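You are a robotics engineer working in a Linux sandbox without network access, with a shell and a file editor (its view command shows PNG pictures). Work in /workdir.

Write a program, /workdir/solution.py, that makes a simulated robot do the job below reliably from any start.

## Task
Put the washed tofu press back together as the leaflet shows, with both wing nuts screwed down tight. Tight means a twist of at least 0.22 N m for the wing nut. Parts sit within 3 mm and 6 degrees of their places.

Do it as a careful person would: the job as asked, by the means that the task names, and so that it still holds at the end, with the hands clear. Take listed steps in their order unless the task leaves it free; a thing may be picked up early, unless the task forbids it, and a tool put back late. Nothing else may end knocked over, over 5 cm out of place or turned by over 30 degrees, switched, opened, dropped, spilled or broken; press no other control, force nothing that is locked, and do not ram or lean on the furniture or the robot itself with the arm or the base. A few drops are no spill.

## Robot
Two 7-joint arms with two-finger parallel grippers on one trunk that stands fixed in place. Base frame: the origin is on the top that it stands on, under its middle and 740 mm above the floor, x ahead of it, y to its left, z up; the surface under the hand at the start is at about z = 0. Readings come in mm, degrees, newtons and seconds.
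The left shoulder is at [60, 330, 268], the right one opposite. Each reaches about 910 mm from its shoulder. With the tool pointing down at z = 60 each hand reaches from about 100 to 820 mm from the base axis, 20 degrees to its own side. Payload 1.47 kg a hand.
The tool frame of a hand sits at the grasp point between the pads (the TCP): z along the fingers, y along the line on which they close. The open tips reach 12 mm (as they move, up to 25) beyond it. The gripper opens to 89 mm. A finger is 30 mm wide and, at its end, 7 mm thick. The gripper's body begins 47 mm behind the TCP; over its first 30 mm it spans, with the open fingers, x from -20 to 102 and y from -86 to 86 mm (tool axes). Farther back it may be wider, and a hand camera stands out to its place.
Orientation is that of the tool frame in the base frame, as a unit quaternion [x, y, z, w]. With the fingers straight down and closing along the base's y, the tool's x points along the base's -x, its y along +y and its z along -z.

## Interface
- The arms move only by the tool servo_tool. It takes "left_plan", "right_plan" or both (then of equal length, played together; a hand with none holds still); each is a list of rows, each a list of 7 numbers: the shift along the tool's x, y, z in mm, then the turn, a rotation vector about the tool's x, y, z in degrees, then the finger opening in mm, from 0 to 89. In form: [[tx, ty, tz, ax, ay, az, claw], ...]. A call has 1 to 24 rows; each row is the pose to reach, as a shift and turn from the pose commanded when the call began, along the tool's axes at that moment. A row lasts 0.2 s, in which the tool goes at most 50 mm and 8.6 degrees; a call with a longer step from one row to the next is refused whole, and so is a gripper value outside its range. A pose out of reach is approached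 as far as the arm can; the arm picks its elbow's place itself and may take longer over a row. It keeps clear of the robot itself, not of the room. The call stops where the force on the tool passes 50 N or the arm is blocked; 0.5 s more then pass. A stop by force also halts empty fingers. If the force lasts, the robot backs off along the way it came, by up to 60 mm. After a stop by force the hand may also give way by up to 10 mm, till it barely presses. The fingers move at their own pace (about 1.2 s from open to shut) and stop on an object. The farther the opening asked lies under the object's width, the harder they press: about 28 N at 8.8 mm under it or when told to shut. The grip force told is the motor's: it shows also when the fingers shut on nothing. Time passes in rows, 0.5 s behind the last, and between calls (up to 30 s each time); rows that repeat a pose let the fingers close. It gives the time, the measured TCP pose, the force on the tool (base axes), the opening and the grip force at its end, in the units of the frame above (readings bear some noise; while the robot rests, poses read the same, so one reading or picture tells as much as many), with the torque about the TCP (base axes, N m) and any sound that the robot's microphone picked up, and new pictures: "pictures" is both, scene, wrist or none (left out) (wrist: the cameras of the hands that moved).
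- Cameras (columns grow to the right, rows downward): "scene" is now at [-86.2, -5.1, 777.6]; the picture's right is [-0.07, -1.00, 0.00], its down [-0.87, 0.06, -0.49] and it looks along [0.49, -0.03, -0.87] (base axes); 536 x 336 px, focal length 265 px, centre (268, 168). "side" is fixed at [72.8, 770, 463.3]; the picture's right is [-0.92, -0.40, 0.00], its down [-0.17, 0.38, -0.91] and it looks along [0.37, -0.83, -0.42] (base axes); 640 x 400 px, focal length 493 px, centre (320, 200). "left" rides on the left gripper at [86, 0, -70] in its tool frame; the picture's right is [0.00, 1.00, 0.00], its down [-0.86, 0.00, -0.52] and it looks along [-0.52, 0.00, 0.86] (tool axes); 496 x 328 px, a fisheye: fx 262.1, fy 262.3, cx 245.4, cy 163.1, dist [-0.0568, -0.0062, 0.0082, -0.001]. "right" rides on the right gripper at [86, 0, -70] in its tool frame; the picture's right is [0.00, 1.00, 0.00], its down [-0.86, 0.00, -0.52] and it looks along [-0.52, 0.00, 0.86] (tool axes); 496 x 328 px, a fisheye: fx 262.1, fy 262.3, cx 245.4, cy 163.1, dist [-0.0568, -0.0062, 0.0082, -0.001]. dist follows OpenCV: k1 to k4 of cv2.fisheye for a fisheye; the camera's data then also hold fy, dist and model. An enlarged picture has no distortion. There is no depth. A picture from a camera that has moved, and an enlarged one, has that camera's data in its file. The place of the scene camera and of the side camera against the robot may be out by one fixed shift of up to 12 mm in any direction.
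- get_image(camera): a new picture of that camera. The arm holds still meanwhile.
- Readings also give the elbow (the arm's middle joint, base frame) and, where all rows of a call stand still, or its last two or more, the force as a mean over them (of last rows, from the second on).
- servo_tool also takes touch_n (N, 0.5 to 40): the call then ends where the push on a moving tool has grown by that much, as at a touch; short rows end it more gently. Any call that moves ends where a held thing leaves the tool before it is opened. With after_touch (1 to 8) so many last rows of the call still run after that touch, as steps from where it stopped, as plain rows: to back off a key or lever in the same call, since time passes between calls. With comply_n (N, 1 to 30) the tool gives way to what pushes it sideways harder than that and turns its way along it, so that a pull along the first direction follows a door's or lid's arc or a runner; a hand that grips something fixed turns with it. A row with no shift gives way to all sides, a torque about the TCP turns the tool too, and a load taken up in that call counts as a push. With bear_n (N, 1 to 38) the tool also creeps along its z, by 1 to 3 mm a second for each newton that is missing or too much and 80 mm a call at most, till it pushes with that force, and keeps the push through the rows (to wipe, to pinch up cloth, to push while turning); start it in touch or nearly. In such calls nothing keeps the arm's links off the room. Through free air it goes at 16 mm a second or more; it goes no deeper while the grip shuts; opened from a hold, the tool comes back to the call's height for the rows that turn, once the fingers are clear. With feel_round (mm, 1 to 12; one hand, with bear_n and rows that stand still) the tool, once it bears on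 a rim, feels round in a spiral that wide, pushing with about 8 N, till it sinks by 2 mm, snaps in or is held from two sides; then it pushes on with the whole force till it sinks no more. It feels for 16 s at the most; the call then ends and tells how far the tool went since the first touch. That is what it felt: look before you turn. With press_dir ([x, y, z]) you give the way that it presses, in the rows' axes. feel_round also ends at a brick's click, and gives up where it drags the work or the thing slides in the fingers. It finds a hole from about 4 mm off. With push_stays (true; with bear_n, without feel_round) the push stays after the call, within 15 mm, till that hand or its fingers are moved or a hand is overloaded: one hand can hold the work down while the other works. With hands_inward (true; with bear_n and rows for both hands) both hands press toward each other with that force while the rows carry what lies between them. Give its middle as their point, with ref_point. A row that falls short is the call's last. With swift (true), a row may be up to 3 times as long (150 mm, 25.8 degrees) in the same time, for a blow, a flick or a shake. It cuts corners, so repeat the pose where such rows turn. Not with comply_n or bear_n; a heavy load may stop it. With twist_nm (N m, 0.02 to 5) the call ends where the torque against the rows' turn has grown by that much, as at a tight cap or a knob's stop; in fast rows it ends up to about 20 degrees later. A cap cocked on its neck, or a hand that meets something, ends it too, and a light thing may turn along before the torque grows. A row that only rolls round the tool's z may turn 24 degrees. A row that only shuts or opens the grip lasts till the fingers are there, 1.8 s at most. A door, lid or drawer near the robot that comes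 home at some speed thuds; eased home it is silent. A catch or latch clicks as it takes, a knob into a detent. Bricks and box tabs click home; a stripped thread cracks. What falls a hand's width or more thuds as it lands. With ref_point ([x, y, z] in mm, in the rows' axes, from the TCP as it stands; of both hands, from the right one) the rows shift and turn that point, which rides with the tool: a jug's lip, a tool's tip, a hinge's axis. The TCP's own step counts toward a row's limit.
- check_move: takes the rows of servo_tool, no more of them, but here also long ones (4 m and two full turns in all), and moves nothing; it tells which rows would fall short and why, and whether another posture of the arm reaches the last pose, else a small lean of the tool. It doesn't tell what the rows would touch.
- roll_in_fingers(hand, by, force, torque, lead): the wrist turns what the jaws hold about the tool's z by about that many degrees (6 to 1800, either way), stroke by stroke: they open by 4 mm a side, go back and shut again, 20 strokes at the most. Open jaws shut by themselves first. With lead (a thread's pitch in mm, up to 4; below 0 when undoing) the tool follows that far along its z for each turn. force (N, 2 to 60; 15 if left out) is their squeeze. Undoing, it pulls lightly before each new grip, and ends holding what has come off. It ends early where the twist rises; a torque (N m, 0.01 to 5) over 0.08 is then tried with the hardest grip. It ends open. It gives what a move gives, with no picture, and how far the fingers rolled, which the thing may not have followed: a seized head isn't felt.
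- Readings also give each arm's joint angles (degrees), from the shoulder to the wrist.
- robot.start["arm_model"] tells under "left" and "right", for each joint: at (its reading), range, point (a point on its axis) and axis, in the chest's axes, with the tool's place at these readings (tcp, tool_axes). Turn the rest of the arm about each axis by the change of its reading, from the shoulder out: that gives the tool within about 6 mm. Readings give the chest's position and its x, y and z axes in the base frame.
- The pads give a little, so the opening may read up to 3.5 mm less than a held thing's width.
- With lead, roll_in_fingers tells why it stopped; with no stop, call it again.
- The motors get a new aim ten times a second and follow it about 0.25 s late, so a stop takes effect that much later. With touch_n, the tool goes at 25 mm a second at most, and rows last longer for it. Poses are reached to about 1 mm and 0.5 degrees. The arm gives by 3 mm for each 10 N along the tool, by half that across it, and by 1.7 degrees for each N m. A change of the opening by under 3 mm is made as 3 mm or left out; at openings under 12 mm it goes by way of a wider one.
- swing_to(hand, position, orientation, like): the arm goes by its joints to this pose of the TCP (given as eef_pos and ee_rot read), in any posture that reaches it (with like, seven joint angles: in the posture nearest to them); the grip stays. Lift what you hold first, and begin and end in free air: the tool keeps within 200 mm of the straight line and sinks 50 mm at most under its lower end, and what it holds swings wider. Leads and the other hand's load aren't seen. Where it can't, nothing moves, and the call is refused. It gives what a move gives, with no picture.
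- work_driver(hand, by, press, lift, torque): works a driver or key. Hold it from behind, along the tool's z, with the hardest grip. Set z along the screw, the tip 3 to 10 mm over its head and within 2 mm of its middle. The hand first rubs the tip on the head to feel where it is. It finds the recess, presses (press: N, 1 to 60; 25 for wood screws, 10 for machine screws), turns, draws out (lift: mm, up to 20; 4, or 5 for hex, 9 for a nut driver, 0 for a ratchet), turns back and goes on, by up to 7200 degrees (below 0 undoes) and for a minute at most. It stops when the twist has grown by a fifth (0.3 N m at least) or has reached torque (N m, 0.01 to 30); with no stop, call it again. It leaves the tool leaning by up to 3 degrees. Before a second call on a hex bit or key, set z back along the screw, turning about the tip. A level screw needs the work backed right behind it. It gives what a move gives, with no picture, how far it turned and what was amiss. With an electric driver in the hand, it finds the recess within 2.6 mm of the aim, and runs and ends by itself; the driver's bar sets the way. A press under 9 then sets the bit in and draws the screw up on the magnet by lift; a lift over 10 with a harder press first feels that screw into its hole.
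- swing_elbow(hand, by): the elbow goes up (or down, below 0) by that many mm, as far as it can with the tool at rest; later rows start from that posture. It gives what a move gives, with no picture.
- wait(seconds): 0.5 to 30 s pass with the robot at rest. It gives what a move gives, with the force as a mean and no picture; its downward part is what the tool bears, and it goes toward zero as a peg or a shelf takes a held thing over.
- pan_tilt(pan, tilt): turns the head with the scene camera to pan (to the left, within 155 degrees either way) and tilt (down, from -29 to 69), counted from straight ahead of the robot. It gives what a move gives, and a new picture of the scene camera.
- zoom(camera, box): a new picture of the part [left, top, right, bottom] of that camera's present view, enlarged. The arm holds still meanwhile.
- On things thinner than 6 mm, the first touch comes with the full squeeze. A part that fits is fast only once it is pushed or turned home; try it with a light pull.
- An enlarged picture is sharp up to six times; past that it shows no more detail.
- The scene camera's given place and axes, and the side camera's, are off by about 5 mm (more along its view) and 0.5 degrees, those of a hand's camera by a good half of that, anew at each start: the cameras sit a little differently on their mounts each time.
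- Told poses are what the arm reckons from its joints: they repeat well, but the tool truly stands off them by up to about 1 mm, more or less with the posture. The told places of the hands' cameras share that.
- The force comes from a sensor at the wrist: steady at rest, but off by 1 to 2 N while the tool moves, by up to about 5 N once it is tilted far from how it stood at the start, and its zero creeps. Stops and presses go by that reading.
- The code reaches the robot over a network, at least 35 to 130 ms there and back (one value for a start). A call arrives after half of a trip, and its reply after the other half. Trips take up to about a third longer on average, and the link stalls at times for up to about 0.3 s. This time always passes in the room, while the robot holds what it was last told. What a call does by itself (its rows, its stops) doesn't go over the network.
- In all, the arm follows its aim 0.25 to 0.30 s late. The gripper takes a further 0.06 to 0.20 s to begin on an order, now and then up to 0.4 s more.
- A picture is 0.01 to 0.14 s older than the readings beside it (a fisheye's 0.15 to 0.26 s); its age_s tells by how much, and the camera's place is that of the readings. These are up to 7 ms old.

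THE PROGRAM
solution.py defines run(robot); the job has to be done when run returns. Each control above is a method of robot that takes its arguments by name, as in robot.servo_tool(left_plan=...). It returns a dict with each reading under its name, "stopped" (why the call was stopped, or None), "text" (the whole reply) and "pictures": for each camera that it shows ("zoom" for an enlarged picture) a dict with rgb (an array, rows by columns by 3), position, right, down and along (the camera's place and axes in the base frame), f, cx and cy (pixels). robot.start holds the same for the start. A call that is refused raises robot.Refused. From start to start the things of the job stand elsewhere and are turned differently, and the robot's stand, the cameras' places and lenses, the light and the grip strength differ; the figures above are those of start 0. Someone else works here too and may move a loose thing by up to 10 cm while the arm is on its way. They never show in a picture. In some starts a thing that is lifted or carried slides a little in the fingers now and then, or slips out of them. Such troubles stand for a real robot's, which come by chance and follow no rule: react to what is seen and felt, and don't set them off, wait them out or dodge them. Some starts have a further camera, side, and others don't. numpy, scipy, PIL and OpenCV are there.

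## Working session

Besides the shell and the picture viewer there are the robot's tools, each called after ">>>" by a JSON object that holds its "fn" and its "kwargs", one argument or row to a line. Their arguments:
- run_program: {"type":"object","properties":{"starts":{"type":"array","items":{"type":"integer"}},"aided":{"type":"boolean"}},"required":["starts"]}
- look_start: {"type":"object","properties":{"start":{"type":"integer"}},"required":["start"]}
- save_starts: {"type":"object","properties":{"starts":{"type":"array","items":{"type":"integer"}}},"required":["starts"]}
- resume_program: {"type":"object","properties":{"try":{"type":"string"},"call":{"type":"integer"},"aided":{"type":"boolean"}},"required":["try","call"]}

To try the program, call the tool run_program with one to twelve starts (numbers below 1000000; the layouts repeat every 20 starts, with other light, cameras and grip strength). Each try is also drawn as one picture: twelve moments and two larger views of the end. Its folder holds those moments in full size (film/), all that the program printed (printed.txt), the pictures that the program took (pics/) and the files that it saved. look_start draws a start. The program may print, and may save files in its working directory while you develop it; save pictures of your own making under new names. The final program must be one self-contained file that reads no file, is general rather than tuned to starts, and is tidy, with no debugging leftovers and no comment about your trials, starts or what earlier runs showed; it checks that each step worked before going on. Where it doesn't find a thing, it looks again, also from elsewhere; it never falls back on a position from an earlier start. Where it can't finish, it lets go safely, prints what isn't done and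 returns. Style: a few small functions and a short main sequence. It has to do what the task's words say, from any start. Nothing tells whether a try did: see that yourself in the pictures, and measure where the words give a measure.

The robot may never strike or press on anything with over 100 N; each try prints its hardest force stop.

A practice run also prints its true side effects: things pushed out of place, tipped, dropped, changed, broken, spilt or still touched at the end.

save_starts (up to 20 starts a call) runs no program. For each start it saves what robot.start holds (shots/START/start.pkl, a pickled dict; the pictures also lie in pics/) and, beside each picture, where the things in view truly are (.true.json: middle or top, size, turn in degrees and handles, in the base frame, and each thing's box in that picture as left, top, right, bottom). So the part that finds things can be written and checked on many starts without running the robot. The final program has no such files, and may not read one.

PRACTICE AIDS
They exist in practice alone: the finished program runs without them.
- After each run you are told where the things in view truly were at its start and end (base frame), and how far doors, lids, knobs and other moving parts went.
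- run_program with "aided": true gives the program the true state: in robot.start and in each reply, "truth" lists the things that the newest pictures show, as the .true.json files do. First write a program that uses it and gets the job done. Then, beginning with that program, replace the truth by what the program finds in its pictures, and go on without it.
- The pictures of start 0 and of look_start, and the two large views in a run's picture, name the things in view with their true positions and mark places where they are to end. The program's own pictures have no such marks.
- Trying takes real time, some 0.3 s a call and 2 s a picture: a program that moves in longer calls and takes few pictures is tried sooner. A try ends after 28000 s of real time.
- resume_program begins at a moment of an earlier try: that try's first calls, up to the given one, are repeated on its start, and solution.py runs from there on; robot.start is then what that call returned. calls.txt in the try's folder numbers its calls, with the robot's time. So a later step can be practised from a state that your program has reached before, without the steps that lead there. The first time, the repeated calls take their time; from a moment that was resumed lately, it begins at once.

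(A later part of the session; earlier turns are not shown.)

```bash
cd /workdir/dev; cat p6_*.py
```

```text
from p5_arm import *
# ---------------------------------------------------------------- the table with all that is on it; ways and grasps

TRAVEL_HEIGHTS, HOVER, BERTH = (105.0, 170.0, 230.0, 300.0), 65.0, 230.0
Grasp = collections.namedtuple("Grasp", "tool width cost play slack", defaults=[14, 0])
Plan = collections.namedtuple("Plan", "cost arm grasp angles target sequel", defaults=[None])


class Thing:
    """A thing's pose is None while it is not known; its seat is its pose on the base, once it is there."""

    def __init__(self, kind, pose=None):
        self.kind, self.pose, self.seat = kind, pose, None
        self.step, self.aimed_at, self.turned_by, self.sought_at, self.shifts = None, None, None, [], 0

    @property
    def middle(self):
        return apply(self.pose, self.kind.middle)

    @property
    def outline(self):
        return apply(self.pose, self.kind.corners)

    def lose(self):
        self.sought_at.append(self.pose)
        self.pose = self.seat = self.step = None


def clearance(points, obstacles, limit=25.0):
    """The least distance of the points from the table and the obstacles, up to the limit."""
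    columns = np.ascontiguousarray(points.T)
    low, high = columns.min(1), columns.max(1)
    least = min(limit, low[2])
    for shape, pose in obstacles:
        axes, middle = pose[:3, :3], apply(pose, shape.middle)
        if (np.abs(middle - (low + high) / 2) < np.abs(axes) @ shape.extent + (high - low) / 2 + least).all():
            local = axes.T @ (columns - middle[:, None])
            near = local[:, (np.abs(local) < shape.extent[:, None] + least).all(0)]
            if near.size:
                least = min(least, shape.distance(near.T + shape.middle).min())
    return least


def robot_body(feet, margin):
    """The trunk and the columns that carry the shoulders, grown by the margin."""
    body = Shape()
    trunk, column = ((0, 70, 56), (70, 300, 36)), ((0, 14, 65), (14, 190, 48), (190, 340, 66))
    for foot, levels in zip(feet, (trunk, column, column)):
        for low, high, radius in levels:
            body.solid(np.vstack([circle((*foot, z), radius + margin * (high > 14), 12) for z in (low, high)]))
    return body


class Cell:
    """The robot and what it knows of the things on the table."""

    def __init__(self, robot):
        self.robot = robot
        self.arms = [Arm(robot, "left"), Arm(robot, "right")]
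        self.things = [Thing(kind) for kind in (LEAFLET, BASE, LONG_WALL, LONG_WALL, SHORT_WALL, SHORT_WALL, LID, BAR,
                                                FLOOR, NUT, NUT, *BOARDS)]
        self.head_correction = np.eye(4)
        self.feet = np.array([(0, 0)] + [arm.shoulder[:2] for arm in self.arms])
        mast = Shape()
        mast.rod(0, 50, 300, 800)
        self.frame = [(robot_body(self.feet, 15), np.eye(4)), (mast, np.eye(4))]
        self.parked = {arm: [] for arm in self.arms}
        for arm in self.arms:
            arm.blockers = [(robot_body(self.feet, 0), np.eye(4))]
        self.rests = {arm: self.postures(arm, [arm.rest_pose])[0][0] for arm in self.arms}
        self.parked = {arm: [(arm.chain.bulk(self.rests[arm]), np.eye(4))] for arm in self.arms}

    def of(self, *kinds):
        return [thing for thing in self.things if thing.kind in kinds]

    @property
    def base(self):
        return self.of(BASE)[0]

    def set_base(self, pose):
        self.base.pose = pose
        for thing in self.seated():
            thing.pose = None if pose is None else pose @ thing.seat

    def seated(self):
        return [thing for thing in self.things if thing.seat is not None]

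    def holder(self, thing=None):
        """The arm that holds the thing, or anything."""
        return next((arm for arm in self.arms if arm.held and thing in (None, arm.held)), None)

    def forget_refusals(self):
        for arm in self.arms:
            arm.refused.clear()

    def other(self, arm):
        return self.arms[arm is self.arms[0]]

    def around(self, *left_out):
        """Shape and pose of each thing on the table."""
        left_out += tuple(arm.held for arm in self.arms)
        return [(thing.kind, thing.pose) for thing in self.things if thing not in left_out and thing.pose is not None]

    def obstacles(self, *left_out):
        return self.around(*left_out) + self.frame

    def occluders(self, *things):
        """All that may hide the things, with what the hands hold."""
        return [(other.kind, other.pose) for other in self.things if other not in things and other.pose is not None]

    def postures(self, arm, poses, lift=0.0):
        """For each pose the arm's best posture and its cost, which is infinite where there is none.

        The arm must also be able to rise from there by the lift.
        """
        poses = np.array(poses)
        angles, costs = arm.chain.postures(poses)
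        costs += np.abs(angles - arm.angles).mean(2) / 100
        for refused in arm.refused:
            apart = inv(refused) @ poses
            costs[(norm(apart[:, :3, 3], axis=1) < 30) & (apart.trace(axis1=1, axis2=2) > 3.8)] += 10
        left = np.nonzero(costs < np.inf)
        if len(left[0]):
            costs[left] += self.tightness(arm, angles[left])
            if lift:
                higher, reached = arm.chain.solve(raised(poses[left[0]], lift), angles[left])
                costs[left] += np.where(reached, self.tightness(arm, higher), np.inf)
        best = np.arange(len(costs)), costs.argmin(1)
        return angles[best], costs[best]

    def tightness(self, arm, angles):
        """The cost of the arm's nearness to tall things and to the robot, for each posture."""
        points = arm.chain.links(angles).reshape(-1, 3)
        room = points[:, 2].copy()
        for shape, pose in self.obstacles() + self.parked[self.other(arm)]:
            if apply(pose, shape.corners)[:, 2].max() > 100:
                room = np.minimum(room, shape.distance(apply(inv(pose), points)))
        corners, tools = hand_shape(OPEN).corners[::2], arm.chain.forward(angles)[0]
        hands = corners @ tools[:, :3, :3].transpose(0, 2, 1) + tools[:, None, :3, 3]
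        apart = self.parked[self.other(arm)][0][0].distance(hands.reshape(-1, 3)) if self.parked[self.other(arm)] else room
        room = np.minimum(room.reshape(len(angles), -1).min(1) - 52, apart.reshape(len(angles), -1).min(1))
        clear = (room > 0) & arm.chain.clears_itself(angles, corners)
        return np.where(clear, 2 * np.exp(-np.abs(room) / 15), np.inf)

    def carried(self, arm):
        """Points on the hand and on what it holds, in the tool's frame."""
        points = hand_shape(round(arm.gap)).skin
        return points if arm.held is None else np.vstack([points, apply(arm.hold, arm.held.kind.skin)])

    def swing_is_free(self, arm, start, end):
        other, points = self.other(arm), self.carried(arm)
        robot = self.frame + [(other.chain.bulk(other.angles), np.eye(4)), (hand_shape(OPEN), other.pose)]
        path = np.linspace(start, end, int(np.abs(end - start).max() / 4) + 2)
        spots = [apply(pose, points) for pose in arm.chain.forward(path)[0]]
        links = arm.chain.links(path).reshape(-1, 3)
        margin = min(5, clearance(spots[0], robot) - 4, clearance(spots[-1], robot) - 4)
        return (arm.chain.clears_itself(path, points[::3]).all()
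                and clearance(links, self.around(), 60) > 52 and clearance(links, robot, 40) > 30
                and all(spot[:, 2].min() > TRAVEL_HEIGHTS[0] - 20 and clearance(spot, self.around()) > 20
                        and clearance(spot, robot) > margin for spot in spots))

    def stations(self, arm, pose, angles):
        """Places over the pose, if possible well in front of the robot, from or to which the arm may swing.

        Each comes with its cost and the arm's posture.
        """
        points, things = apply(pose, self.carried(arm)), self.around()
        lifts = np.unique(np.maximum(np.array(TRAVEL_HEIGHTS) - points[:, 2].min(), 0))
        x, y = (self.feet - pose[:2, 3]).T
        out = max([0, *(x + np.sqrt(np.abs(BERTH ** 2 - y ** 2)))[np.abs(y) < BERTH]])
        least, parts = min(10, clearance(points, things) - 1), np.linspace(0.1, 1, 10)
        moves = np.array([(0, 0, lift) for lift in lifts] + [
            (out, 0, lift) for lift in lifts
            if out and all(clearance(points + (part * out, 0, part * lift), things) > least for part in parts)])
        poses = np.array([shift(*move) @ pose for move in moves])
        postures, reached = arm.chain.solve(poses, np.tile(angles, (len(poses), 1)))
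        costs = moves[:, 2] + 3 * (out - moves[:, 0])
        return list(zip(costs[reached], poses[reached], postures[reached]))

    def routes(self, arm, goal, angles):
        """A pose above the hand, one above the goal and the postures from one to the other: the direct ways first."""
        ways = list(itertools.product(self.stations(arm, arm.aim, arm.angles), self.stations(arm, goal, angles)))
        ways.sort(key=lambda way: way[0][0] + way[1][0])
        yield from ((start, end, [before, after]) for (_, start, before), (_, end, after) in ways)
        halts = []
        for pose, seed in ((arm.aim, arm.angles), (goal, angles)):
            poses = np.array([pointing_down(360, y, z, yaw_of(pose)) for z in (220, 330)
                              for y in (arm.shoulder[1], np.clip(pose[1, 3], -400, 400), arm.shoulder[1] / 3)])
            postures, reached = arm.chain.solve(poses, np.tile(seed, (len(poses), 1)))
            halts.append(list(postures[reached]))
        for between in [[halt] for halt in halts[0] + halts[1]] + list(itertools.product(*halts)):
            yield from ((start, end, [before, *between, after]) for (_, start, before), (_, end, after) in ways)

    def hop(self, arm, goal, angles):
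        """Rises, swings over to the goal in the given posture, and stays above it; tells whether there was a way."""
        free = functools.cache(lambda before, after: self.swing_is_free(arm, np.array(before), np.array(after)))
        rises = functools.cache(lambda move: norm(move) < 3 or arm.reaches(shift(*move) @ arm.aim))
        for start, end, postures in self.routes(arm, goal, angles):
            move, stops = tuple((start - arm.aim)[:3, 3]), [tuple(posture) for posture in postures]
            if all(map(free, stops, stops[1:])) and rises(move):
                if norm(move) >= 3:
                    arm.go(start, 40)
                for halt in postures[1:-1]:
                    arm.swing(arm.chain.forward(halt[None])[0][0], halt)
                arm.swing(end, postures[-1])
                return True
        return False

    def unwind(self, arm):
        """Gets the arm out of a corner: high up, and then into an easy posture in front of its shoulder."""
        front = pointing_down(380, arm.shoulder[1], 340, 0)
        note("unwind", arm.name, arm.aim[:3, 3], arm.angles)  #D
        for x, z in ((0, 220), (300, 220), (300, 340)):
            if gap_between(arm.aim, front)[0] > 10 and (x == 0 or arm.aim[2, 3] > OVER_STUDS + 30):
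                arm.line(shift(max(0, x - arm.aim[0, 3]), 0, max(0, z - arm.aim[2, 3])) @ arm.aim, touch_n=10)
        if gap_between(arm.aim, front)[0] > 10 and arm.aim[2, 3] > 260:
            arm.swing(front, self.postures(arm, [front])[0][0])

    def approach(self, arm, goal, angles):
        if not self.hop(arm, goal, angles):
            self.unwind(arm)
            if not self.hop(arm, goal, angles):
                raise NoWay(f"the {arm.name} arm has no free way")

    def travel(self, arm, goal, angles=None, descent=0.0):
        """Brings the tool to the goal over the top of everything, in a posture that suits the descent from there."""
        if angles is None:
            (angles,), (cost,) = self.postures(arm, [raised(goal, -descent)], descent)
            if cost == np.inf:
                raise NoWay(f"the {arm.name} arm doesn't reach")
        distance, angle = gap_between(arm.aim, goal)
        if distance > 25 or angle > 20 or np.abs(angles - arm.angles).max() > 60:
            if self.other(arm).held is None:
                self.park(self.other(arm))
            self.approach(arm, goal, angles)
        if not arm.reaches(goal):
            raise NoWay(f"the {arm.name} arm can't get down there")
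        arm.go(goal, 40)

    def park(self, arm):
        if gap_between(arm.aim, arm.rest_pose)[0] > 100:
            self.approach(arm, arm.rest_pose, self.rests[arm])


@functools.lru_cache(None)
def grasps_of(kind):
    """Ways to pinch the part from an edge of a pair of its faces, with how much each is disliked."""
    grasps = []
    for frame, width, half_x, half_z, dislike in kind.pinches:
        for quarter in range(4):
            along, across = (half_x, half_z) if quarter % 2 == 0 else (half_z, half_x)
            edge = frame @ turn("y", 90 * quarter) @ shift(z=-across)
            depths = [depth for depth in (26, 21, 17, 14, 10.5, 7) if depth < 2 * across]
            offsets = [offset for offset in range(-54, 55, 6) if abs(offset) <= max(0, along - 8)]
            for offset, depth, lean, spin in itertools.product(offsets, depths, range(-45, 46, 15), (0, 180)):
                tool = edge @ shift(offset, 0, depth) @ turn("y", lean) @ turn("z", spin) @ shift(z=-finger_reach(width))
                cost = (offset / 20) ** 2 + abs(lean) / 30 + 5 * (1 - depth / depths[0]) + 3 * (quarter % 2)
                grasps.append(Grasp(tool, width, cost + dislike))
    return grasps


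@functools.lru_cache(None)
def swept_hand(width, play):
    """The hand as it closes on that width from that much wider."""
    opening, hand = min(OPEN, round(width + play)), Shape()
    hand.include(hand_shape(opening), shift(z=finger_reach(width) - finger_reach(opening)))
    return hand


def crowding(hand, tool, obstacles):
    """The cost of the hand's nearness to the obstacles; the finger tips may come close to what lies under them."""
    if clearance(apply(raised(tool, 1.2), hand.skin), obstacles, 3) < 2.4:
        return np.inf
    studs = min((hand.distance(apply(inv(tool) @ pose, STUD_AXES)).min() - 4 for shape, pose in obstacles if shape is BASE),
                default=np.inf)
    return np.inf if studs < 2 else 10 / max(min(studs, clearance(apply(raised(tool, 10), hand.skin), obstacles, 12)), 1)


def slant(tools):
    return np.degrees(np.arccos(np.clip(-tools[..., 2, 2], -1, 1)))


def plans_for(cell, thing, start, targets, grasps, steepest=50, breadth=3.5):
    """Ways to take the thing from the start and bring it to one of the targets, the best first."""
    targets, tools = np.reshape(targets, (-1, 4, 4)), np.array([grasp.tool for grasp in grasps])
    first, last = slant(start @ tools), slant(targets[:, None] @ tools)
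    costs = ((first / 45) ** 2 + (last / 45) ** 2 + [grasp.cost for grasp in grasps]
             + norm((targets - start)[:, None, :2, 3], axis=2) / 300)
    obstacles, plans = cell.obstacles(thing), []

    @functools.cache
    def taking(index):
        hand = swept_hand(grasps[index].width, grasps[index].play)
        cost = crowding(hand, start @ tools[index], obstacles)
        return cost if cost < np.inf and thing.kind.distance(apply(tools[index], hand.skin)).min() > 3 else np.inf

    pairs = sorted(zip(*np.nonzero((first < 50) & (last < steepest))), key=lambda pair: costs[pair])
    options = ((costs[pair] + taking(pair[1]), costs[pair], grasps[pair[1]], targets[pair[0]])
               for pair in pairs if taking(pair[1]) < np.inf)
    for _ in range(16):
        batch = list(itertools.islice(options, 120))
        if not batch or plans and batch[0][1] + 7 > plans[0].cost + breadth:
            break
        free = [(cost + crowding(swept_hand(grasp.width, 8), target @ grasp.tool, obstacles), grasp, target)
                for cost, _, grasp, target in batch]
        free = [option for option in free if option[0] < np.inf]
        for arm in cell.arms if free else ():
            angles, there = cell.postures(arm, [start @ grasp.tool for _, grasp, _ in free], HOVER)
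            both = there + cell.postures(arm, [target @ grasp.tool for _, grasp, target in free], 110)[1]
            plans += [Plan(cost + both[k], arm, grasp, angles[k], target)
                      for k, (cost, grasp, target) in enumerate(free) if cost + both[k] < 45]
        plans.sort(key=lambda plan: plan.cost)
    return plans


def free_places(cell, thing, attitude):
    """Poses in that attitude on open, level ground, some on either side of the table."""
    attitude = thing.kind.grounded(attitude)
    halves = np.abs(apply(attitude, thing.kind.corners)[:, :2]).max(0) + 22
    ground = box_corners(*[np.linspace(-half, half, int(half / 2.5)) for half in halves], [0])
    obstacles, places = cell.obstacles(thing), []
    boards = [item for item in obstacles if item[0] in BOARDS]
    for side in SIDES:
        spots = sorted(itertools.product(range(160, 520, 30), range(side * 90, side * 500, side * 30)),
                       key=lambda spot: norm(np.subtract(spot, (380, side * 280))))
        poses = (upright(*spot, z, yaw) for spot in spots for z in (8, 0) for yaw in range(0, 360, 30))
        level = (pose for pose in poses if clearance(apply(raised(pose, 5), ground), obstacles) > 4.5
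                 and (pose[2, 3] == 0 or any(board.distance(apply(inv(at) @ raised(pose, -4), ground)).max() < 0
                                             for board, at in boards)))
        places += [pose @ attitude for pose in itertools.islice(level, 20)]
    return places
```

```bash
cd /workdir/dev; cat p7_*.py
```

```text
from p6_cell import *
# ---------------------------------------------------------------- looking

TABLE = ((20, -600), (620, 600))
LOOKOUTS = ((270, 370), (310, -360), (330, 0), (130, 170), (130, -170), (480, 330), (480, -330), (150, 480), (150, -480))
SURE, LIKELY = 0.68, 0.55


def surest(sightings):
    return max(sightings, key=lambda sighting: sighting.merit)


def square(middle, half):
    return middle[:2] - half, middle[:2] + half


def outward(arm, point):
    return np.degrees(np.arctan2(*(point[1::-1] - arm.shoulder[1::-1])))


def face(cell, arm, point, distance, slants):
    """Aims the hand's camera at the point with the first of these swivels and leans that works, if any does."""
    for swivel, lean in slants:
        eye = pointing_down(0, 0, 0, outward(arm, point) + swivel, lean) @ MOUNT
        eye[:3, 3] = point - distance * eye[:3, 2]
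        if clearance(apply(eye @ inv(MOUNT), cell.carried(arm)), cell.obstacles(), 30) > 25:
            try:
                cell.travel(arm, eye @ inv(MOUNT))
                return True
            except NoWay:
                pass
    return False


def face_anyhow(cell, point, distance, first_swivel=0):
    """Gives the arm that then looks at the point, or None."""
    slants = [(first_swivel + swivel, lean) for swivel in (0, 50, -50, 110, -110) for lean in (0, 20, 35)]
    arms = [cell.holder()] if cell.holder() else sorted(cell.arms, key=lambda arm: norm(arm.aim[:3, 3] - point))
    return next((arm for arm in arms if face(cell, arm, point, distance, slants)), None)


def overview(cell):
    """The table as the head sees it, joined from enlarged tiles."""
    for arm in cell.arms:
        cell.park(arm)
    whole = View(cell.robot.pan_tilt(pan=0, tilt=62)["pictures"]["scene"])
    volume = box_corners((-20, 900), (-640, 660), (0, 60))
    pixels = np.clip(whole.project(volume), 0, whole.shown.shape[::-1])
    xs, ys = (np.linspace(low, high, count).tolist() for low, high, count in zip(pixels.min(0), pixels.max(0), (5, 4)))
    blockers = cell.arms[0].blockers + [item for arm in cell.arms for item in cell.parked[arm]]
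    tiles = [cell.robot.zoom(camera="scene", box=[xs[i], ys[j], xs[i + 1], ys[j + 1]])["pictures"]["zoom"]
             for i in range(4) for j in range(3)]
    view = overhead([View(tile, blockers=blockers) for tile in tiles], volume, 0.9)
    view.pose = cell.head_correction @ view.pose
    return view


def lookout(cell, spot, swivel=0):
    """The surroundings of the spot as a hand sees them from high up, or None."""
    point = np.array([*spot[:2], 0.0])
    arm = face_anyhow(cell, point, 440, swivel)
    if arm is None:
        return None
    camera = arm.pose @ MOUNT
    tiles = [arm.look(apply(camera, 400 * box_corners((0, 0.72 * x), (-0.1, y), [1])), settle=(x, y) == (-1, -0.8))
             for x in SIDES for y in (-0.8, 0.6)]
    return overhead(tiles, box_corners(*zip(*square(point, 330)), (0, 70)), 0.9)


def adopt(thing, sighting):
    """Takes the sighting for true, unless it is doubtful or the thing has often been sought there in vain."""
    merit, pose = sighting
    note("locate", thing.kind.name, merit, *([] if pose is None else [pose[:3, 3], yaw_of(pose), tilt_of(pose)]))  #D
    if merit > SURE and sum(gap_between(pose, earlier)[0] < 15 for earlier in thing.sought_at) < 3:
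        thing.pose = pose


def pick_out(cell, things, view, area, askew=False):
    """Notes the poses of those unknown things that the view shows."""
    for thing in things:
        if thing.pose is None:
            adopt(thing, locate(thing.kind, view, area, cell.occluders(thing), askew))
    dump("pick_out", view, cell.around())  #D


def trace(cell, thing, view):
    """Looks for a lost part straight below where it was, and leaning or lying on other things round there."""
    last, others = thing.sought_at[-1], cell.occluders(thing)
    lowest = apply(last, thing.kind.corners)[:, 2].min()
    sightings = [examine(thing.kind, raised(last, -fall), view, (3, 3, 5, 4, 4, 3), others) for fall in np.arange(0, lowest, 10)]
    sightings = [sighting for sighting in sightings if plausible(thing.kind, sighting.pose, others)]
    adopt(thing, surest(sightings + [locate(thing.kind, view, square(last[:3, 3], 150), others, True)]))
    dump("trace", view, cell.around())  #D


def seek(cell, thing):
    """Looks for the thing from several sides where it was last, then with the head, then from further places."""
    last = [pose[:2, 3] for pose in thing.sought_at[-1:]]
    spots = sorted(np.array(LOOKOUTS), key=lambda spot: sum(norm(spot - place) for place in last))
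    looks = [(place, swivel) for place in last for swivel in (0, 100, -100)]
    for count, (spot, swivel) in enumerate(looks + [(None, 0)] + [(spot, swivel) for swivel in (0, 90) for spot in spots]):
        view = lookout(cell, spot, swivel) if spot is not None else None if cell.holder() else overview(cell)
        if view is not None:
            pick_out(cell, [thing], view, TABLE if spot is None else square(spot, 250))
            if thing.pose is None and thing.kind in PARTS and count < len(looks):
                trace(cell, thing, view)
            elif thing.kind in PARTS and swivel:
                pick_out(cell, [thing], view, square(spot, 150), True)
        if thing.pose is not None:
            return
    del thing.sought_at[:-1]
    raise Trouble(f"the {thing.kind.name} is nowhere to be seen")


def refind(cell, arm, thing):
    """Looks at the thing from where the hand is; it is lost if it doesn't show there."""
    kind, others = thing.kind, cell.occluders(thing)
    view = arm.look(apply(thing.pose, kind.middle + box_corners(*zip(-kind.extent - 6, kind.extent + 6))))
    guesses = [thing.pose @ turn("z", roll) for roll in ((0, -20, 20, -38, 38) if kind is NUT else (0,))]
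    spread = (2, 2, 2, 6, 6, 6) if kind is NUT else (4, 4, 4, 4, 4, 3)
    best = surest(examine(kind, guess, view, spread, others) for guess in guesses)
    if best.merit < SURE:
        best = surest([best, locate(kind, view, square(thing.middle, 50), others)])
    dump("refind", view, [(kind, best.pose)], kind.name, best.merit, untwist(inv(thing.pose) @ best.pose), others=others)  #D
    if best.merit > LIKELY:
        thing.pose = best.pose
    else:
        thing.lose()


def press_shape(cell):
    """The base and all that sits on it, as one shape."""
    whole = Kind("press")
    whole.rods, whole.twins = BASE.rods, [np.eye(4)]
    for kind, seat in [(BASE, np.eye(4))] + [(thing.kind, thing.seat) for thing in cell.seated()]:
        whole.include(kind, seat)
    return whole


def seek_base(cell, arm):
    before = cell.base.pose
    press = Thing(press_shape(cell), before)
    press.lose()
    arm.line(raised(arm.aim, max(0, OVER_STUDS + 20 - apply(arm.aim, cell.carried(arm))[:, 2].min())))
    cell.set_base(None)
    try:
        seek(cell, press)
        pose = min((press.pose @ twin for twin in BASE.twins), key=lambda twin: gap_between(twin, before)[1])
        before = upright(*pose[:2, 3], 0, yaw_of(pose))
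    finally:
        cell.set_base(before)


def measure_base(cell, arm, view):
    """Corrects the base's pose from the view; where it has been moved, finds it anew and tells so."""
    before, others = cell.base.pose, cell.occluders(cell.base)
    pose, share, _ = fit(BASE, before, [view], (1.5, 1.5, 0.7, 0.2, 0.2, 0.7), others)
    if share < LIKELY:
        farther, more, _ = fit(BASE, before, [view], (6, 6, 1, 0.3, 0.3, 3), others)
        pose, share = (farther, more) if more > share + 0.12 else (pose, share)
    dump("base", view, [(BASE, pose)], share, untwist(inv(before) @ pose), others=others)  #D
    if share > 0.42:
        cell.set_base(pose)
    elif fit(press_shape(cell), before, [view], (1, 1, 0.5, 0.2, 0.2, 0.5), cell.occluders(cell.base, *cell.seated()))[1] < 0.42:
        seek_base(cell, arm)
        return False
    return True


def calibrate(cell, arm):
    """Finds how the hand's camera sits on its mount, from views of the base from several sides."""
    base, sightings, spread = cell.base, [], (9, 9, 6, 1, 1, 2)
    for slants in (((-110, 0), (-90, 10), (-130, 20)), ((0, 20), (30, 30), (-30, 30)),
                   ((110, 0), (90, 10), (130, 20)), ((0, -15), (40, -15), (-40, -15), (0, 0))):
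        if face(cell, arm, base.pose[:3, 3], 310, slants):
            view = arm.look(base.outline)
            guess = fit(BASE, base.pose, [view], spread, cell.occluders(base))[0]
            pose, share, information = fit(BASE, guess, [view], spread, cell.occluders(base))
            dump("cal", view, [(BASE, pose)], share)  #D
            if share < LIKELY:
                seek_base(cell, arm)
                raise Trouble("the base was not where it had been")
            sightings.append((view.told, inv(view.pose) @ pose, information))

    def stand(x):
        return upright(*base.pose[:2, 3], 0, yaw_of(base.pose)) @ upright(*x[6:8], 0, x[8])

    def misfits(x):
        rows = [x[:6] / (3, 3, 5, 0.3, 0.3, 0.3)]
        for told, seen, information in sightings:
            doubt = np.linalg.cholesky(inv(information) + np.diag(np.repeat([0.15, 0.03], 3) ** 2))
            rows.append(np.linalg.solve(doubt, untwist(inv(stand(x)) @ told @ twist(x[:6]) @ seen)))
        return np.concatenate(rows)

    best = least_squares(misfits, np.zeros(9))
    note("calibrated", arm.name, best.x, best.cost)  #D
    if len(sightings) < 3 or best.cost > 400:
        raise Trouble(f"the {arm.name} camera's views of the base don't agree")
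    arm.correction, base.pose = twist(best.x[:6]), stand(best.x)


def align_head(cell, view):
    """Shifts the head's camera so that the base shows where the hands found it."""
    pose, share, _ = fit(BASE, cell.base.pose, [view], (9, 9, 12, 0.7, 0.7, 2))
    for _ in range(2 if share > SURE else 0):
        correction = shift(*(cell.base.pose - pose)[:3, 3])
        view.pose, cell.head_correction = correction @ view.pose, correction @ cell.head_correction
        pose = fit(BASE, correction @ pose, [view], (4, 4, 12, 0.7, 0.7, 1))[0]
    note("head", share, cell.head_correction[:3, 3])  #D


def find_boards(cell, view):
    """A board is told by the walls that stand in its cleats."""
    for kind, wall_kind, slots in ((FIRST_BOARD, LONG_WALL, (shift(0, 15, 8), shift(0, 95, 8))),
                                   (SECOND_BOARD, SHORT_WALL, (upright(-95, -65, 8, 90), upright(-30, -65, 8, 90)))):
        (board,) = cell.of(kind)
        walls = [upright(*wall.pose[:2, 3], 8, yaw_of(wall.pose)) for wall in cell.of(wall_kind) if wall.pose is not None]
        guesses = [wall @ twin @ inv(slot) for wall in walls for twin in wall_kind.twins for slot in slots]
        if board.pose is None and guesses:
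            merit, pose = surest(examine(kind, guess, view, (5, 5, 1, 0.3, 0.3, 1.5), cell.occluders(board)) for guess in guesses)
            note("board", merit, pose[:3, 3], yaw_of(pose))  #D
            board.pose = upright(*pose[:2, 3], 0, yaw_of(pose)) if merit > LIKELY else None


def sharpen(cell, view):
    """Improves the poses of the loose things that the view shows well."""
    for thing in cell.of(*PARTS, *BOARDS):
        if thing.pose is not None:
            flat = thing.kind in BOARDS
            merit, pose = examine(thing.kind, thing.pose, view, (3, 3, 0.3, 0.1, 0.1, 1) if flat else (3, 3, 3, 3, 3, 2),
                                  cell.occluders(thing))
            if merit > SURE:
                note("sharpen", thing.kind.name, merit, apply(pose, thing.kind.middle) - thing.middle)  #D
                thing.pose = pose
```

```bash
cd /workdir/dev; cat -n p8_*.py
```

```text
     1	from p7_look import *
     2	# ---------------------------------------------------------------- getting hold of things
     3	
     4	LAY_DOWN, DETOUR = "lay down", 8
     5	
     6	
     7	def grip(arm, thing, grasp):
     8	    """Shuts the fingers; where they meet something of another width, opens them again."""
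     9	    arm.fingers(grasp.width - 10)
    10	    note("grip", arm.gap, arm.reading("force"))  #D
    11	    if abs(arm.gap - grasp.width) > 3.5:
    12	        arm.fingers(grasp.width + grasp.play)
    13	        return False
    14	    arm.held, arm.hold, arm.width = thing, inv(grasp.tool), arm.gap
    15	    return True
    16	
    17	
    18	def pick(arm, thing, grasp):
    19	    """Goes down on the thing from above it and lifts it; tells whether it is then in the hand."""
    20	    tool, opening = thing.pose @ grasp.tool @ inv(arm.bias), min(OPEN, grasp.width + grasp.play)
    21	    arm.fingers(opening)
    22	    if arm.line(raised(tool, 8), 5, touch_n=6):
    23	        if thing.kind is NUT:
    24	            arm.line(raised(tool, -5), 1, touch_n=2.5)
    25	            arm.go(raised(arm.aim, finger_reach(grasp.width) - finger_reach(opening) + 0.5))
    26	        else:
    27	            arm.line(tool, 2.5, touch_n=6)
    28	    note("down", str(arm.reply["stopped"])[:18], (arm.pose - tool)[:3, 3])  #D
    29	    taken = arm.pose[2, 3] - tool[2, 3] < 3.5 and grip(arm, thing, grasp)
    30	    arm.line(raised(arm.aim, 15), 5)
    31	    arm.check_hold()
    32	    arm.go(raised(tool, 50))
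    33	    return taken
    34	
    35	
    36	def take(cell, thing, planner):
    37	    """Looks closely at the thing and picks it up by the best of the planner's plans; gives that plan, or None."""
    38	    seen_from, misses = None, 0
    39	    for _ in range(14):
    40	        if thing.pose is None:
    41	            seek(cell, thing)
    42	            seen_from = None
    43	        plans = planner(cell, thing)
    44	        if not plans:
    45	            arm = face_anyhow(cell, thing.middle, 280) if seen_from is None else None
    46	            if arm is None:
    47	                break
    48	        else:
    49	            arm, grasp, angles = plans[0][1:4]
    50	            note("plan", thing.kind.name, arm.name, plans[0].cost, untwist(grasp.tool), angles, plans[0].sequel is not None)  #D
    51	            try:
    52	                cell.travel(arm, raised(thing.pose @ grasp.tool, HOVER), angles)
    53	                if not arm.reaches(thing.pose @ grasp.tool):
    54	                    raise NoWay("out of reach")
    55	            except NoWay as trouble:
    56	                note("refused", trouble)  #D
    57	                arm.refused.append(angles)
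    58	                continue
    59	            if seen_from is not None and gap_between(seen_from, arm.aim)[0] < 25:
    60	                if pick(arm, thing, grasp):
    61	                    thing.sought_at.clear()
    62	                    return plans[0]
    63	                misses += 1
    64	                if misses == 2:
    65	                    arm.refused.append(angles)
    66	                if misses == 4:
    67	                    break
    68	        if arm.opening < OPEN:
    69	            arm.fingers(OPEN)
    70	        refind(cell, arm, thing)
    71	        seen_from = arm.aim
    72	    return None
    73	
    74	
    75	def measure_hold(cell, arm, view):
    76	    """Finds how the thing lies in the fingers, between which it may have slid."""
    77	    thing, closing = arm.held, np.abs(arm.hold[1, :3]) > 0.7
    78	    for slide, swivel in ((2.5, 3), (8, 8), (25, 12)):
    79	        spread = np.r_[np.where(closing, 0.6, slide), np.where(closing, swivel, 3 if thing.kind is NUT else 0.7)]
    80	        pose, share, _ = fit(thing.kind, view.tool @ arm.hold, [view], spread, cell.around())
    81	        dump("hold", view, [(thing.kind, pose)], share, untwist(inv(view.tool @ arm.hold) @ pose))  #D
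    82	        if share > 0.45:
    83	            arm.hold, thing.pose = inv(view.tool) @ pose, pose
    84	            return
    85	    raise Trouble(f"the {thing.kind.name} can't be made out in the hand")
    86	
    87	
    88	def let_go(arm):
    89	    thing, thing.pose = arm.held, arm.load_pose
    90	    arm.held = None
    91	    arm.fingers(arm.width + (18 if thing.kind is NUT else 7))
    92	    arm.line(raised(arm.aim, 35), 10)
    93	
    94	
    95	def lay_down(cell, arm, target):
    96	    """Lowers what the hand holds at the target until it touches, and lets go."""
    97	    thing, goal = arm.held, target @ inv(arm.hold) @ inv(arm.bias)
    98	    cell.travel(arm, raised(goal, 25), descent=25)
    99	    if arm.line(raised(goal, 5), 4, touch_n=4):
   100	        arm.line(raised(goal, -12), 1.2, touch_n=2)
   101	    let_go(arm)
   102	    thing.pose = thing.kind.settled(target)
   103	
   104	
   105	def put_aside(cell, arm):
   106	    """Stands what the hand holds on a free place."""
   107	    places = free_places(cell, arm.held, arm.held.kind.settled(arm.load_pose))
   108	    tools = [raised(place, 4) @ inv(arm.hold) for place in places]
   109	    hand = swept_hand(round(arm.width), 8)
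   110	    costs = [crowding(hand, tool, cell.obstacles()) for tool in tools] + cell.postures(arm, tools, 110)[1] if tools else []
   111	    if min(costs, default=np.inf) == np.inf:
   112	        raise NoWay(f"there is no room for the {arm.held.kind.name}")
   113	    lay_down(cell, arm, places[np.argmin(costs)])
   114	
   115	
   116	def shifting_plans(cell, thing, places, grasps, steepest=50):
   117	    """Ways to take the thing and lay it down at one of the places."""
   118	    plans = plans_for(cell, thing, thing.pose, [raised(place, 5) for place in places], grasps, steepest)
   119	    return [plan._replace(target=raised(plan.target, -5), sequel=LAY_DOWN) for plan in plans]
   120	
   121	
   122	def pushes(cell, thing):
   123	    """Headings and distances by which the thing could be pushed into the open, the best first."""
   124	    obstacles, skin, options = cell.obstacles(thing), apply(raised(thing.pose, 3), thing.kind.skin[::2]), []
   125	    least, feet = clearance(skin, obstacles, 2) - 1.5, np.array([arm.shoulder[:2] for arm in cell.arms] + [(0, 0)])
   126	    halos = [np.vstack([skin + way * out + (0, 0, up) for out, up in ((9, 0), (17, 0), (25, 0), (50, 60))])
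   127	             for way in circle((0, 0, 0), 1, 8)]
   128	    for heading in yaw_of(thing.pose) + np.arange(0, 360, 22.5):
   129	        for distance in range(15, 200, 15):
   130	            move = apply(turn("z", heading), (distance, 0, 0))
   131	            spot = (thing.middle + move)[:2]
   132	            if clearance(skin + move, obstacles, 2) < least or max(*(TABLE[0] - spot), *(spot - TABLE[1])) > -20 - distance / 3:
   133	                break
   134	            blocked = np.mean([clearance(halo + move, obstacles, 1) < 0 for halo in halos])
   135	            cramped = max(0, 190 - norm(feet - spot, axis=1).min()) + max(0, 130 - spot[0])
   136	            options.append((12 * np.sqrt(blocked) + distance / 30 + cramped / 8, heading, distance))
   137	    return sorted(options)
   138	
   139	
   140	def pushers(cell, thing, heading, distance):
   141	    """Ways for the shut fingers to make that push: the cost, and the tool's poses at the start and the end."""
   142	    line, hand, obstacles = upright(*thing.middle[:2], 0, heading), swept_hand(0, 0), cell.obstacles(thing)
   143	    skin = apply(inv(line) @ thing.pose, thing.kind.skin)
   144	    skin = skin[np.abs(skin[:, 1]) < 20]
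   145	    back = skin[:, 0].min()
   146	    rear = skin[skin[:, 0] < back + 15, 2]
   147	    heights = [rear.min() + lift for lift in (2, 6, 10, 12) if rear.min() + lift < rear.max() - 3]
   148	    leans = [(0, 0, 0)] + [lean for angle in (20, 36) for lean in circle((0, 0, 0), angle, 8)]
   149	    for lean, yaw in itertools.product(leans, (90, -90)):
   150	        tip = twist([0, 0, 0, *lean]) @ pointing_down(0, 0, finger_reach(0), yaw)
   151	        tip = raised(tip, -apply(tip, hand_shape(0).corners)[:, 2].min())
   152	        for height in heights:
   153	            tools = [line @ shift(x, 0, height) @ tip
   154	                     for x in np.linspace(back - 12 - abs(lean[1]) / 3, back + distance - 3, 3 + distance // 25)]
   155	            cost = abs(lean[0]) / 25 + abs(lean[1]) / 15 + (height - rear.min()) / 4
   156	            for tool in [*tools, raised(tools[0], HOVER)]:
   157	                cost += crowding(hand, tool, obstacles) / len(tools) if cost < np.inf else 0
   158	            if cost < np.inf and thing.kind.distance(apply(inv(thing.pose) @ tools[0], hand)).min() > 1.5:
   159	                yield cost, tools[0], tools[-1]
   160	                break
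   161	
   162	
   163	def nudge(cell, thing):
   164	    """Pushes a thing that can't be taken where it lies into the open."""
   165	    best, tried = (np.inf,), set()
   166	    for cost, heading, distance in pushes(cell, thing):
   167	        if cost + 4 > best[0]:
   168	            break
   169	        ways = [] if heading in tried else list(pushers(cell, thing, heading, distance))
   170	        for arm in cell.arms if ways else ():
   171	            tried.add(heading)
   172	            angles, costs = cell.postures(arm, [first for _, first, _ in ways], 80)
   173	            ends, reached = arm.chain.solve(np.array([last for *_, last in ways]), angles)
   174	            costs += np.where(reached, cell.tightness(arm, ends), np.inf) + [cost + way[0] for way in ways]
   175	            k = costs.argmin()
   176	            best = min(best, (costs[k], arm, angles[k], *ways[k][1:]), key=lambda option: option[0])
   177	    if best[0] == np.inf:
   178	        raise Trouble(f"the {thing.kind.name} lies where it can be neither taken nor pushed")
   179	    _, arm, angles, first, last = best
   180	    note("nudge", thing.kind.name, best[0], arm.name, thing.middle, (last - first)[:2, 3], slant(first), angles)  #D
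   181	    arm.fingers(0)
   182	    arm.refused.append(angles)
   183	    cell.travel(arm, raised(first, HOVER), angles)
   184	    if arm.line(raised(first, 30)) and arm.line(first, 4, touch_n=4):
   185	        if arm.line(last, 4, touch_n=5):
   186	            arm.refused.pop()
   187	        way = (arm.aim - first)[:3, 3] * (1, 1, 0)
   188	        thing.pose = shift(*unit(way) * max(0, norm(way) - 8)) @ thing.pose
   189	        arm.line(shift(*-3 * unit(way)) @ arm.aim)
   190	    arm.line(raised(arm.aim, HOVER))
   191	
   192	
   193	def meeting(cell, first, second):
   194	    """Where one hand can pass a thing to the other, each leaning to its own side; or None."""
   195	    giver, taker = first.grasp.tool, second.grasp.tool
   196	    hands = [hand_shape(min(OPEN, round(first.grasp.width + play))) for play in (0, 12)]
   197	    comer = apply(inv(giver) @ taker, swept_hand(second.grasp.width, 20))
   198	    if giver[:3, 2] @ taker[:3, 2] > 0.5 or min(hand.distance(comer).min() for hand in hands) < 10:
   199	        return None
   200	    axes = [unit(giver[:3, 2] + taker[:3, 2]), unit(giver[:3, 2] - taker[:3, 2])]
   201	    pose = shift(360, 0, 230)
   202	    pose[:3, :3] = Rotation.align_vectors([(0, 0, -1), (0, -first.arm.side, 0)], axes)[0].as_matrix()
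   203	    costs = [cell.postures(plan.arm, [pose @ plan.grasp.tool @ shift(z=-back) for back in (0, 90)])[1] for plan in (first, second)]
   204	    return pose if np.max(costs) < 8 else None
   205	
   206	
   207	def handover_plans(cell, thing, targets):
   208	    """A plan whose target is a meeting with the other hand and whose sequel is that hand's plan."""
   209	    grasps = [grasp for grasp in grasps_of(thing.kind) if np.abs(grasp.tool[:3, 2]).max() > 0.99]
   210	    firsts = plans_for(cell, thing, thing.pose, [thing.pose], grasps, breadth=20)
   211	    seconds = [plan for target in targets if firsts for plan in plans_for(cell, thing, target, [target], grasps, breadth=20)]
   212	    pairs = sorted(((first, second) for first in firsts for second in seconds if first.arm is not second.arm
   213	                    and abs(first.grasp.tool[0, 3] - second.grasp.tool[0, 3]) > 45),
   214	                   key=lambda pair: pair[0].cost + pair[1].cost)
   215	    for first, second in pairs[:3000]:
   216	        pose = meeting(cell, first, second)
   217	        if pose is not None:
   218	            return [first._replace(target=pose, sequel=second)]
   219	    return []
   220	
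   221	
   222	def hand_over(cell, giver, pose, plan):
   223	    """Passes the held thing to the other hand at the meeting pose."""
   224	    thing, taker = giver.held, plan.arm
   225	    cell.travel(giver, pose @ inv(giver.hold))
   226	    measure_hold(cell, giver, giver.look(apply(giver.load_pose, thing.kind.corners)))
   227	    taker.fingers(plan.grasp.width + 20)
   228	    cell.travel(taker, thing.pose @ plan.grasp.tool @ shift(z=-90))
   229	    measure_hold(cell, giver, giver.look(thing.outline))
   230	    tool = thing.pose @ plan.grasp.tool @ inv(taker.bias)
   231	    taker.go(tool @ shift(z=-45))
   232	    if not (taker.line(tool, 4, touch_n=4) and grip(taker, thing, plan.grasp)):
   233	        taker.go(tool @ shift(z=-90))
   234	        raise Trouble(f"the {thing.kind.name} could not be handed over")
   235	    giver.held = None
   236	    giver.fingers(giver.width + 12)
   237	    giver.go(giver.aim @ shift(z=-90))
   238	    taker.check_hold()
   239	
   240	
   241	def fetch(cell, thing, planner):
   242	    """Gets the thing into a hand, after as much shifting, pushing or passing as that takes; gives the last plan."""
   243	    for _ in range(10):
   244	        plan = take(cell, thing, planner)
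   245	        if plan is None:
   246	            if thing.pose is not None:
   247	                nudge(cell, thing)
   248	        elif plan.sequel is None:
   249	            return plan
   250	        elif plan.sequel is LAY_DOWN:
   251	            lay_down(cell, plan.arm, plan.target)
   252	        else:
   253	            hand_over(cell, plan.arm, plan.target, plan.sequel)
   254	            return plan.sequel
   255	    raise Trouble(f"the {thing.kind.name} can't be got hold of")
   256	
   257	
   258	# ---------------------------------------------------------------- the wooden parts
   259	
   260	# Heights over the seat: at the entry a part first meets the others, at the release the hand can go no lower,
   261	# and from the lodge on it can't miss its seat.
   262	Step = collections.namedtuple("Step", "kind seat entry release lodge")
   263	STEPS = [Step(FLOOR, shift(z=24), 9, 0, 2.5),
   264	         *[Step(LONG_WALL, shift(0, 37 * side, 19), 5, 0, 2.2) for side in SIDES],
   265	         *[Step(SHORT_WALL, upright(76 * side, 0, 24, 90), 55, 19, 23) for side in SIDES],
   266	         Step(LID, shift(z=36), 43, 0, 35),
   267	         Step(BAR, shift(z=BAR_TOP - 16), 35, 0, 26)]
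   268	
   269	
   270	def line_up(cell, arm, seat, entry):
   271	    """Brings the held part to just over its seat, by what the hand's camera shows of both; tells if it got there."""
   272	    thing, height = arm.held, max(OVER_STUDS - seat[2, 3], entry + 20)
   273	    cell.travel(arm, raised(cell.base.pose @ seat @ inv(arm.hold), height), descent=height - entry)
   274	    for _ in range(5):
   275	        view = arm.look(np.vstack([apply(cell.base.pose, BASE.points), apply(arm.load_pose, thing.kind.corners)]))
   276	        measure_hold(cell, arm, arm.look(thing.outline, False) if thing.kind is NUT else view)
   277	        if not measure_base(cell, arm, view):
   278	            raise Moved("the base has been moved")
   279	        error = untwist(inv(cell.base.pose @ seat) @ thing.pose)
   280	        note("error", error)  #D
   281	        if norm(error[:2]) < 0.35 and abs(error[5]) * thing.kind.extent[0] < 25 and abs(error[2]) < entry + 10:
   282	            break
   283	        goal = raised(cell.base.pose @ seat @ inv(arm.hold), entry + 6) @ inv(view.tool) @ arm.aim
   284	        if not (arm.line(raised(goal, max(error[2] - entry - 6, 4)), 10) and arm.line(goal, 15)):
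   285	            arm.check_hold()
   286	            arm.refused.append(arm.angles)
   287	            return False
   288	    return True
   289	
   290	
   291	def lower(cell, arm, seat, step):
   292	    """Lowers the held part into its seat, feeling round for it if need be; tells whether it lodged."""
   293	    def height():
   294	        return arm.load_pose[2, 3] - (cell.base.pose @ seat)[2, 3]
   295	
   296	    hand, goal = swept_hand(round(arm.width), 6), cell.base.pose @ seat @ inv(arm.hold)
   297	    stops = [stop for stop in np.arange(-3, step.lodge) if clearance(apply(raised(goal, max(stop, 0)), hand), cell.obstacles()) > 1]
   298	    if not stops:
   299	        raise Trouble(f"the {step.kind.name} is held so that the hand is in the way")
   300	    arm.line(raised(arm.aim, stops[0] - height()), 2.5, touch_n=6)
   301	    note("lowered", stops[0], str(arm.reply["stopped"])[:18], untwist(inv(cell.base.pose @ seat) @ arm.load_pose))  #D
   302	    arm.check_hold()
   303	    if height() > step.lodge:
   304	        down = (-arm.aim[2, :3]).tolist()
   305	        arm.play([[0, 0, 0, 0, 0, 0, arm.opening]] * 2, bear_n=9, feel_round=3, press_dir=down)
   306	        note("felt", str(arm.reply["stopped"])[20:60], untwist(inv(cell.base.pose @ seat) @ arm.load_pose))  #D
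   307	        arm.check_hold()
   308	    return height() <= step.lodge
   309	
   310	
   311	def insert(cell, arm, seat, step):
   312	    for _ in range(3):
   313	        if line_up(cell, arm, seat, step.entry) and lower(cell, arm, seat, step):
   314	            return
   315	    raise Trouble(f"the {step.kind.name} doesn't go in")
   316	
   317	
   318	def misfit(cell, thing, seat):
   319	    """How far the thing is from the seat: sideways, in height and in degrees."""
   320	    place = min((cell.base.pose @ seat @ twin for twin in thing.kind.twins), key=lambda pose: gap_between(pose, thing.pose)[1])
   321	    offset = thing.middle - apply(place, thing.kind.middle)
   322	    return np.array([norm(offset[:2]), offset[2], gap_between(place, thing.pose)[1]])
   323	
   324	
   325	def sits(cell, arm, thing, seat):
   326	    """Looks whether the thing sits in the seat, first from where the hand is if that is near, then from the sides."""
   327	    arm.fingers(OPEN)
   328	    near, merit = norm((arm.aim - cell.base.pose)[:2, 3]) < 150 and arm.line(raised(arm.aim, 45)), 0
   329	    for swivel in (None, 70, -70):
   330	        if near if swivel is None else face(cell, arm, cell.base.pose[:3, 3], 330, [(swivel, -10), (swivel, 10), (0, 0)]):
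   331	            thing.pose = cell.base.pose @ seat if merit < SURE else thing.pose
   332	            view = arm.look(cell.base.outline)
   333	            if not measure_base(cell, arm, view):
   334	                continue
   335	            merit, thing.pose = surest(examine(thing.kind, raised(cell.base.pose @ seat, lift), view, (2, 2, 3, 2, 2, 2),
   336	                                               cell.occluders(thing)) for lift in (0, 8, 18))
   337	            dump("sits", view, [(thing.kind, thing.pose)], merit, misfit(cell, thing, seat), others=cell.occluders(thing))  #D
   338	            if merit > 0.45 and (np.abs(misfit(cell, thing, seat)) < (2.6, 1.8, 3)).all():
   339	                return True
   340	    if merit < LIKELY:
   341	        thing.lose()
   342	    return False
   343	
   344	
   345	def press_home(cell, arm, thing):
   346	    """Pushes on the middle of the thing's top with shut fingers."""
   347	    top = apply(thing.pose, thing.kind.skin)
   348	    top = top[norm(top[:, :2] - thing.middle[:2], axis=1) < 14, 2].max()
   349	    tools = [pointing_down(*thing.middle[:2], top + finger_reach(0), yaw_of(thing.pose) + yaw) for yaw in range(0, 360, 90)]
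   350	    angles, costs = cell.postures(arm, tools, 60)
   351	    costs += [crowding(swept_hand(0, 0), raised(tool, -3), cell.obstacles(thing)) for tool in tools]
   352	    note("press_home", thing.kind.name, costs)  #D
   353	    if costs.min() < np.inf:
   354	        tool = tools[costs.argmin()]
   355	        arm.fingers(0)
   356	        cell.travel(arm, raised(tool, 30), angles[costs.argmin()])
   357	        arm.line(raised(tool, -20), 3, touch_n=10)
   358	        arm.go(raised(tool, 35), 10)
   359	
   360	
   361	def settles(cell, thing, step):
   362	    """Whether the thing is in its seat, or goes there when it is pressed."""
   363	    arm = min(cell.arms, key=lambda arm: norm((arm.aim - cell.base.pose)[:3, 3]))
   364	    for press in (False, True):
   365	        if thing.pose is None or (misfit(cell, thing, step.seat) > (4, step.lodge + 3, 12)).any():
   366	            return False
   367	        if press:
   368	            press_home(cell, arm, thing)
   369	        if sits(cell, arm, thing, step.seat):
   370	            return True
   371	    return False
   372	
   373	
   374	def assemble(cell, thing, step):
   375	    """Brings the part from wherever it is into its seat."""
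   376	    kind, grasps = thing.kind, grasps_of(thing.kind)
   377	
   378	    def planner(cell, thing):
   379	        targets = [raised(cell.base.pose @ step.seat @ twin, step.release) for twin in kind.twins]
   380	        leeway = 0.6 * np.degrees(np.arctan2(kind.extent[1], kind.extent[2]))
   381	        righted = (place for twin in kind.twins[::2] for tilt in (0, -leeway, leeway)
   382	                   for place in free_places(cell, thing, turn("x", tilt) @ twin))
   383	        return (plans_for(cell, thing, thing.pose, targets, grasps)
   384	                or shifting_plans(cell, thing, righted, grasps)
   385	                or handover_plans(cell, thing, targets)
   386	                or shifting_plans(cell, thing, free_places(cell, thing, kind.settled(thing.pose)), grasps))
   387	
   388	    if cell.holder(thing) or not settles(cell, thing, step):
   389	        if not cell.holder(thing):
   390	            plan = fetch(cell, thing, planner)
   391	            thing.aimed_at = inv(cell.base.pose) @ raised(plan.target, -step.release)
   392	        arm = cell.holder(thing)
   393	        insert(cell, arm, thing.aimed_at, step)
   394	        let_go(arm)
   395	        if not settles(cell, thing, step):
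   396	            raise Trouble(f"the {kind.name} doesn't sit in its place")
   397	    thing.step, thing.seat, thing.pose = step, step.seat, cell.base.pose @ step.seat
```

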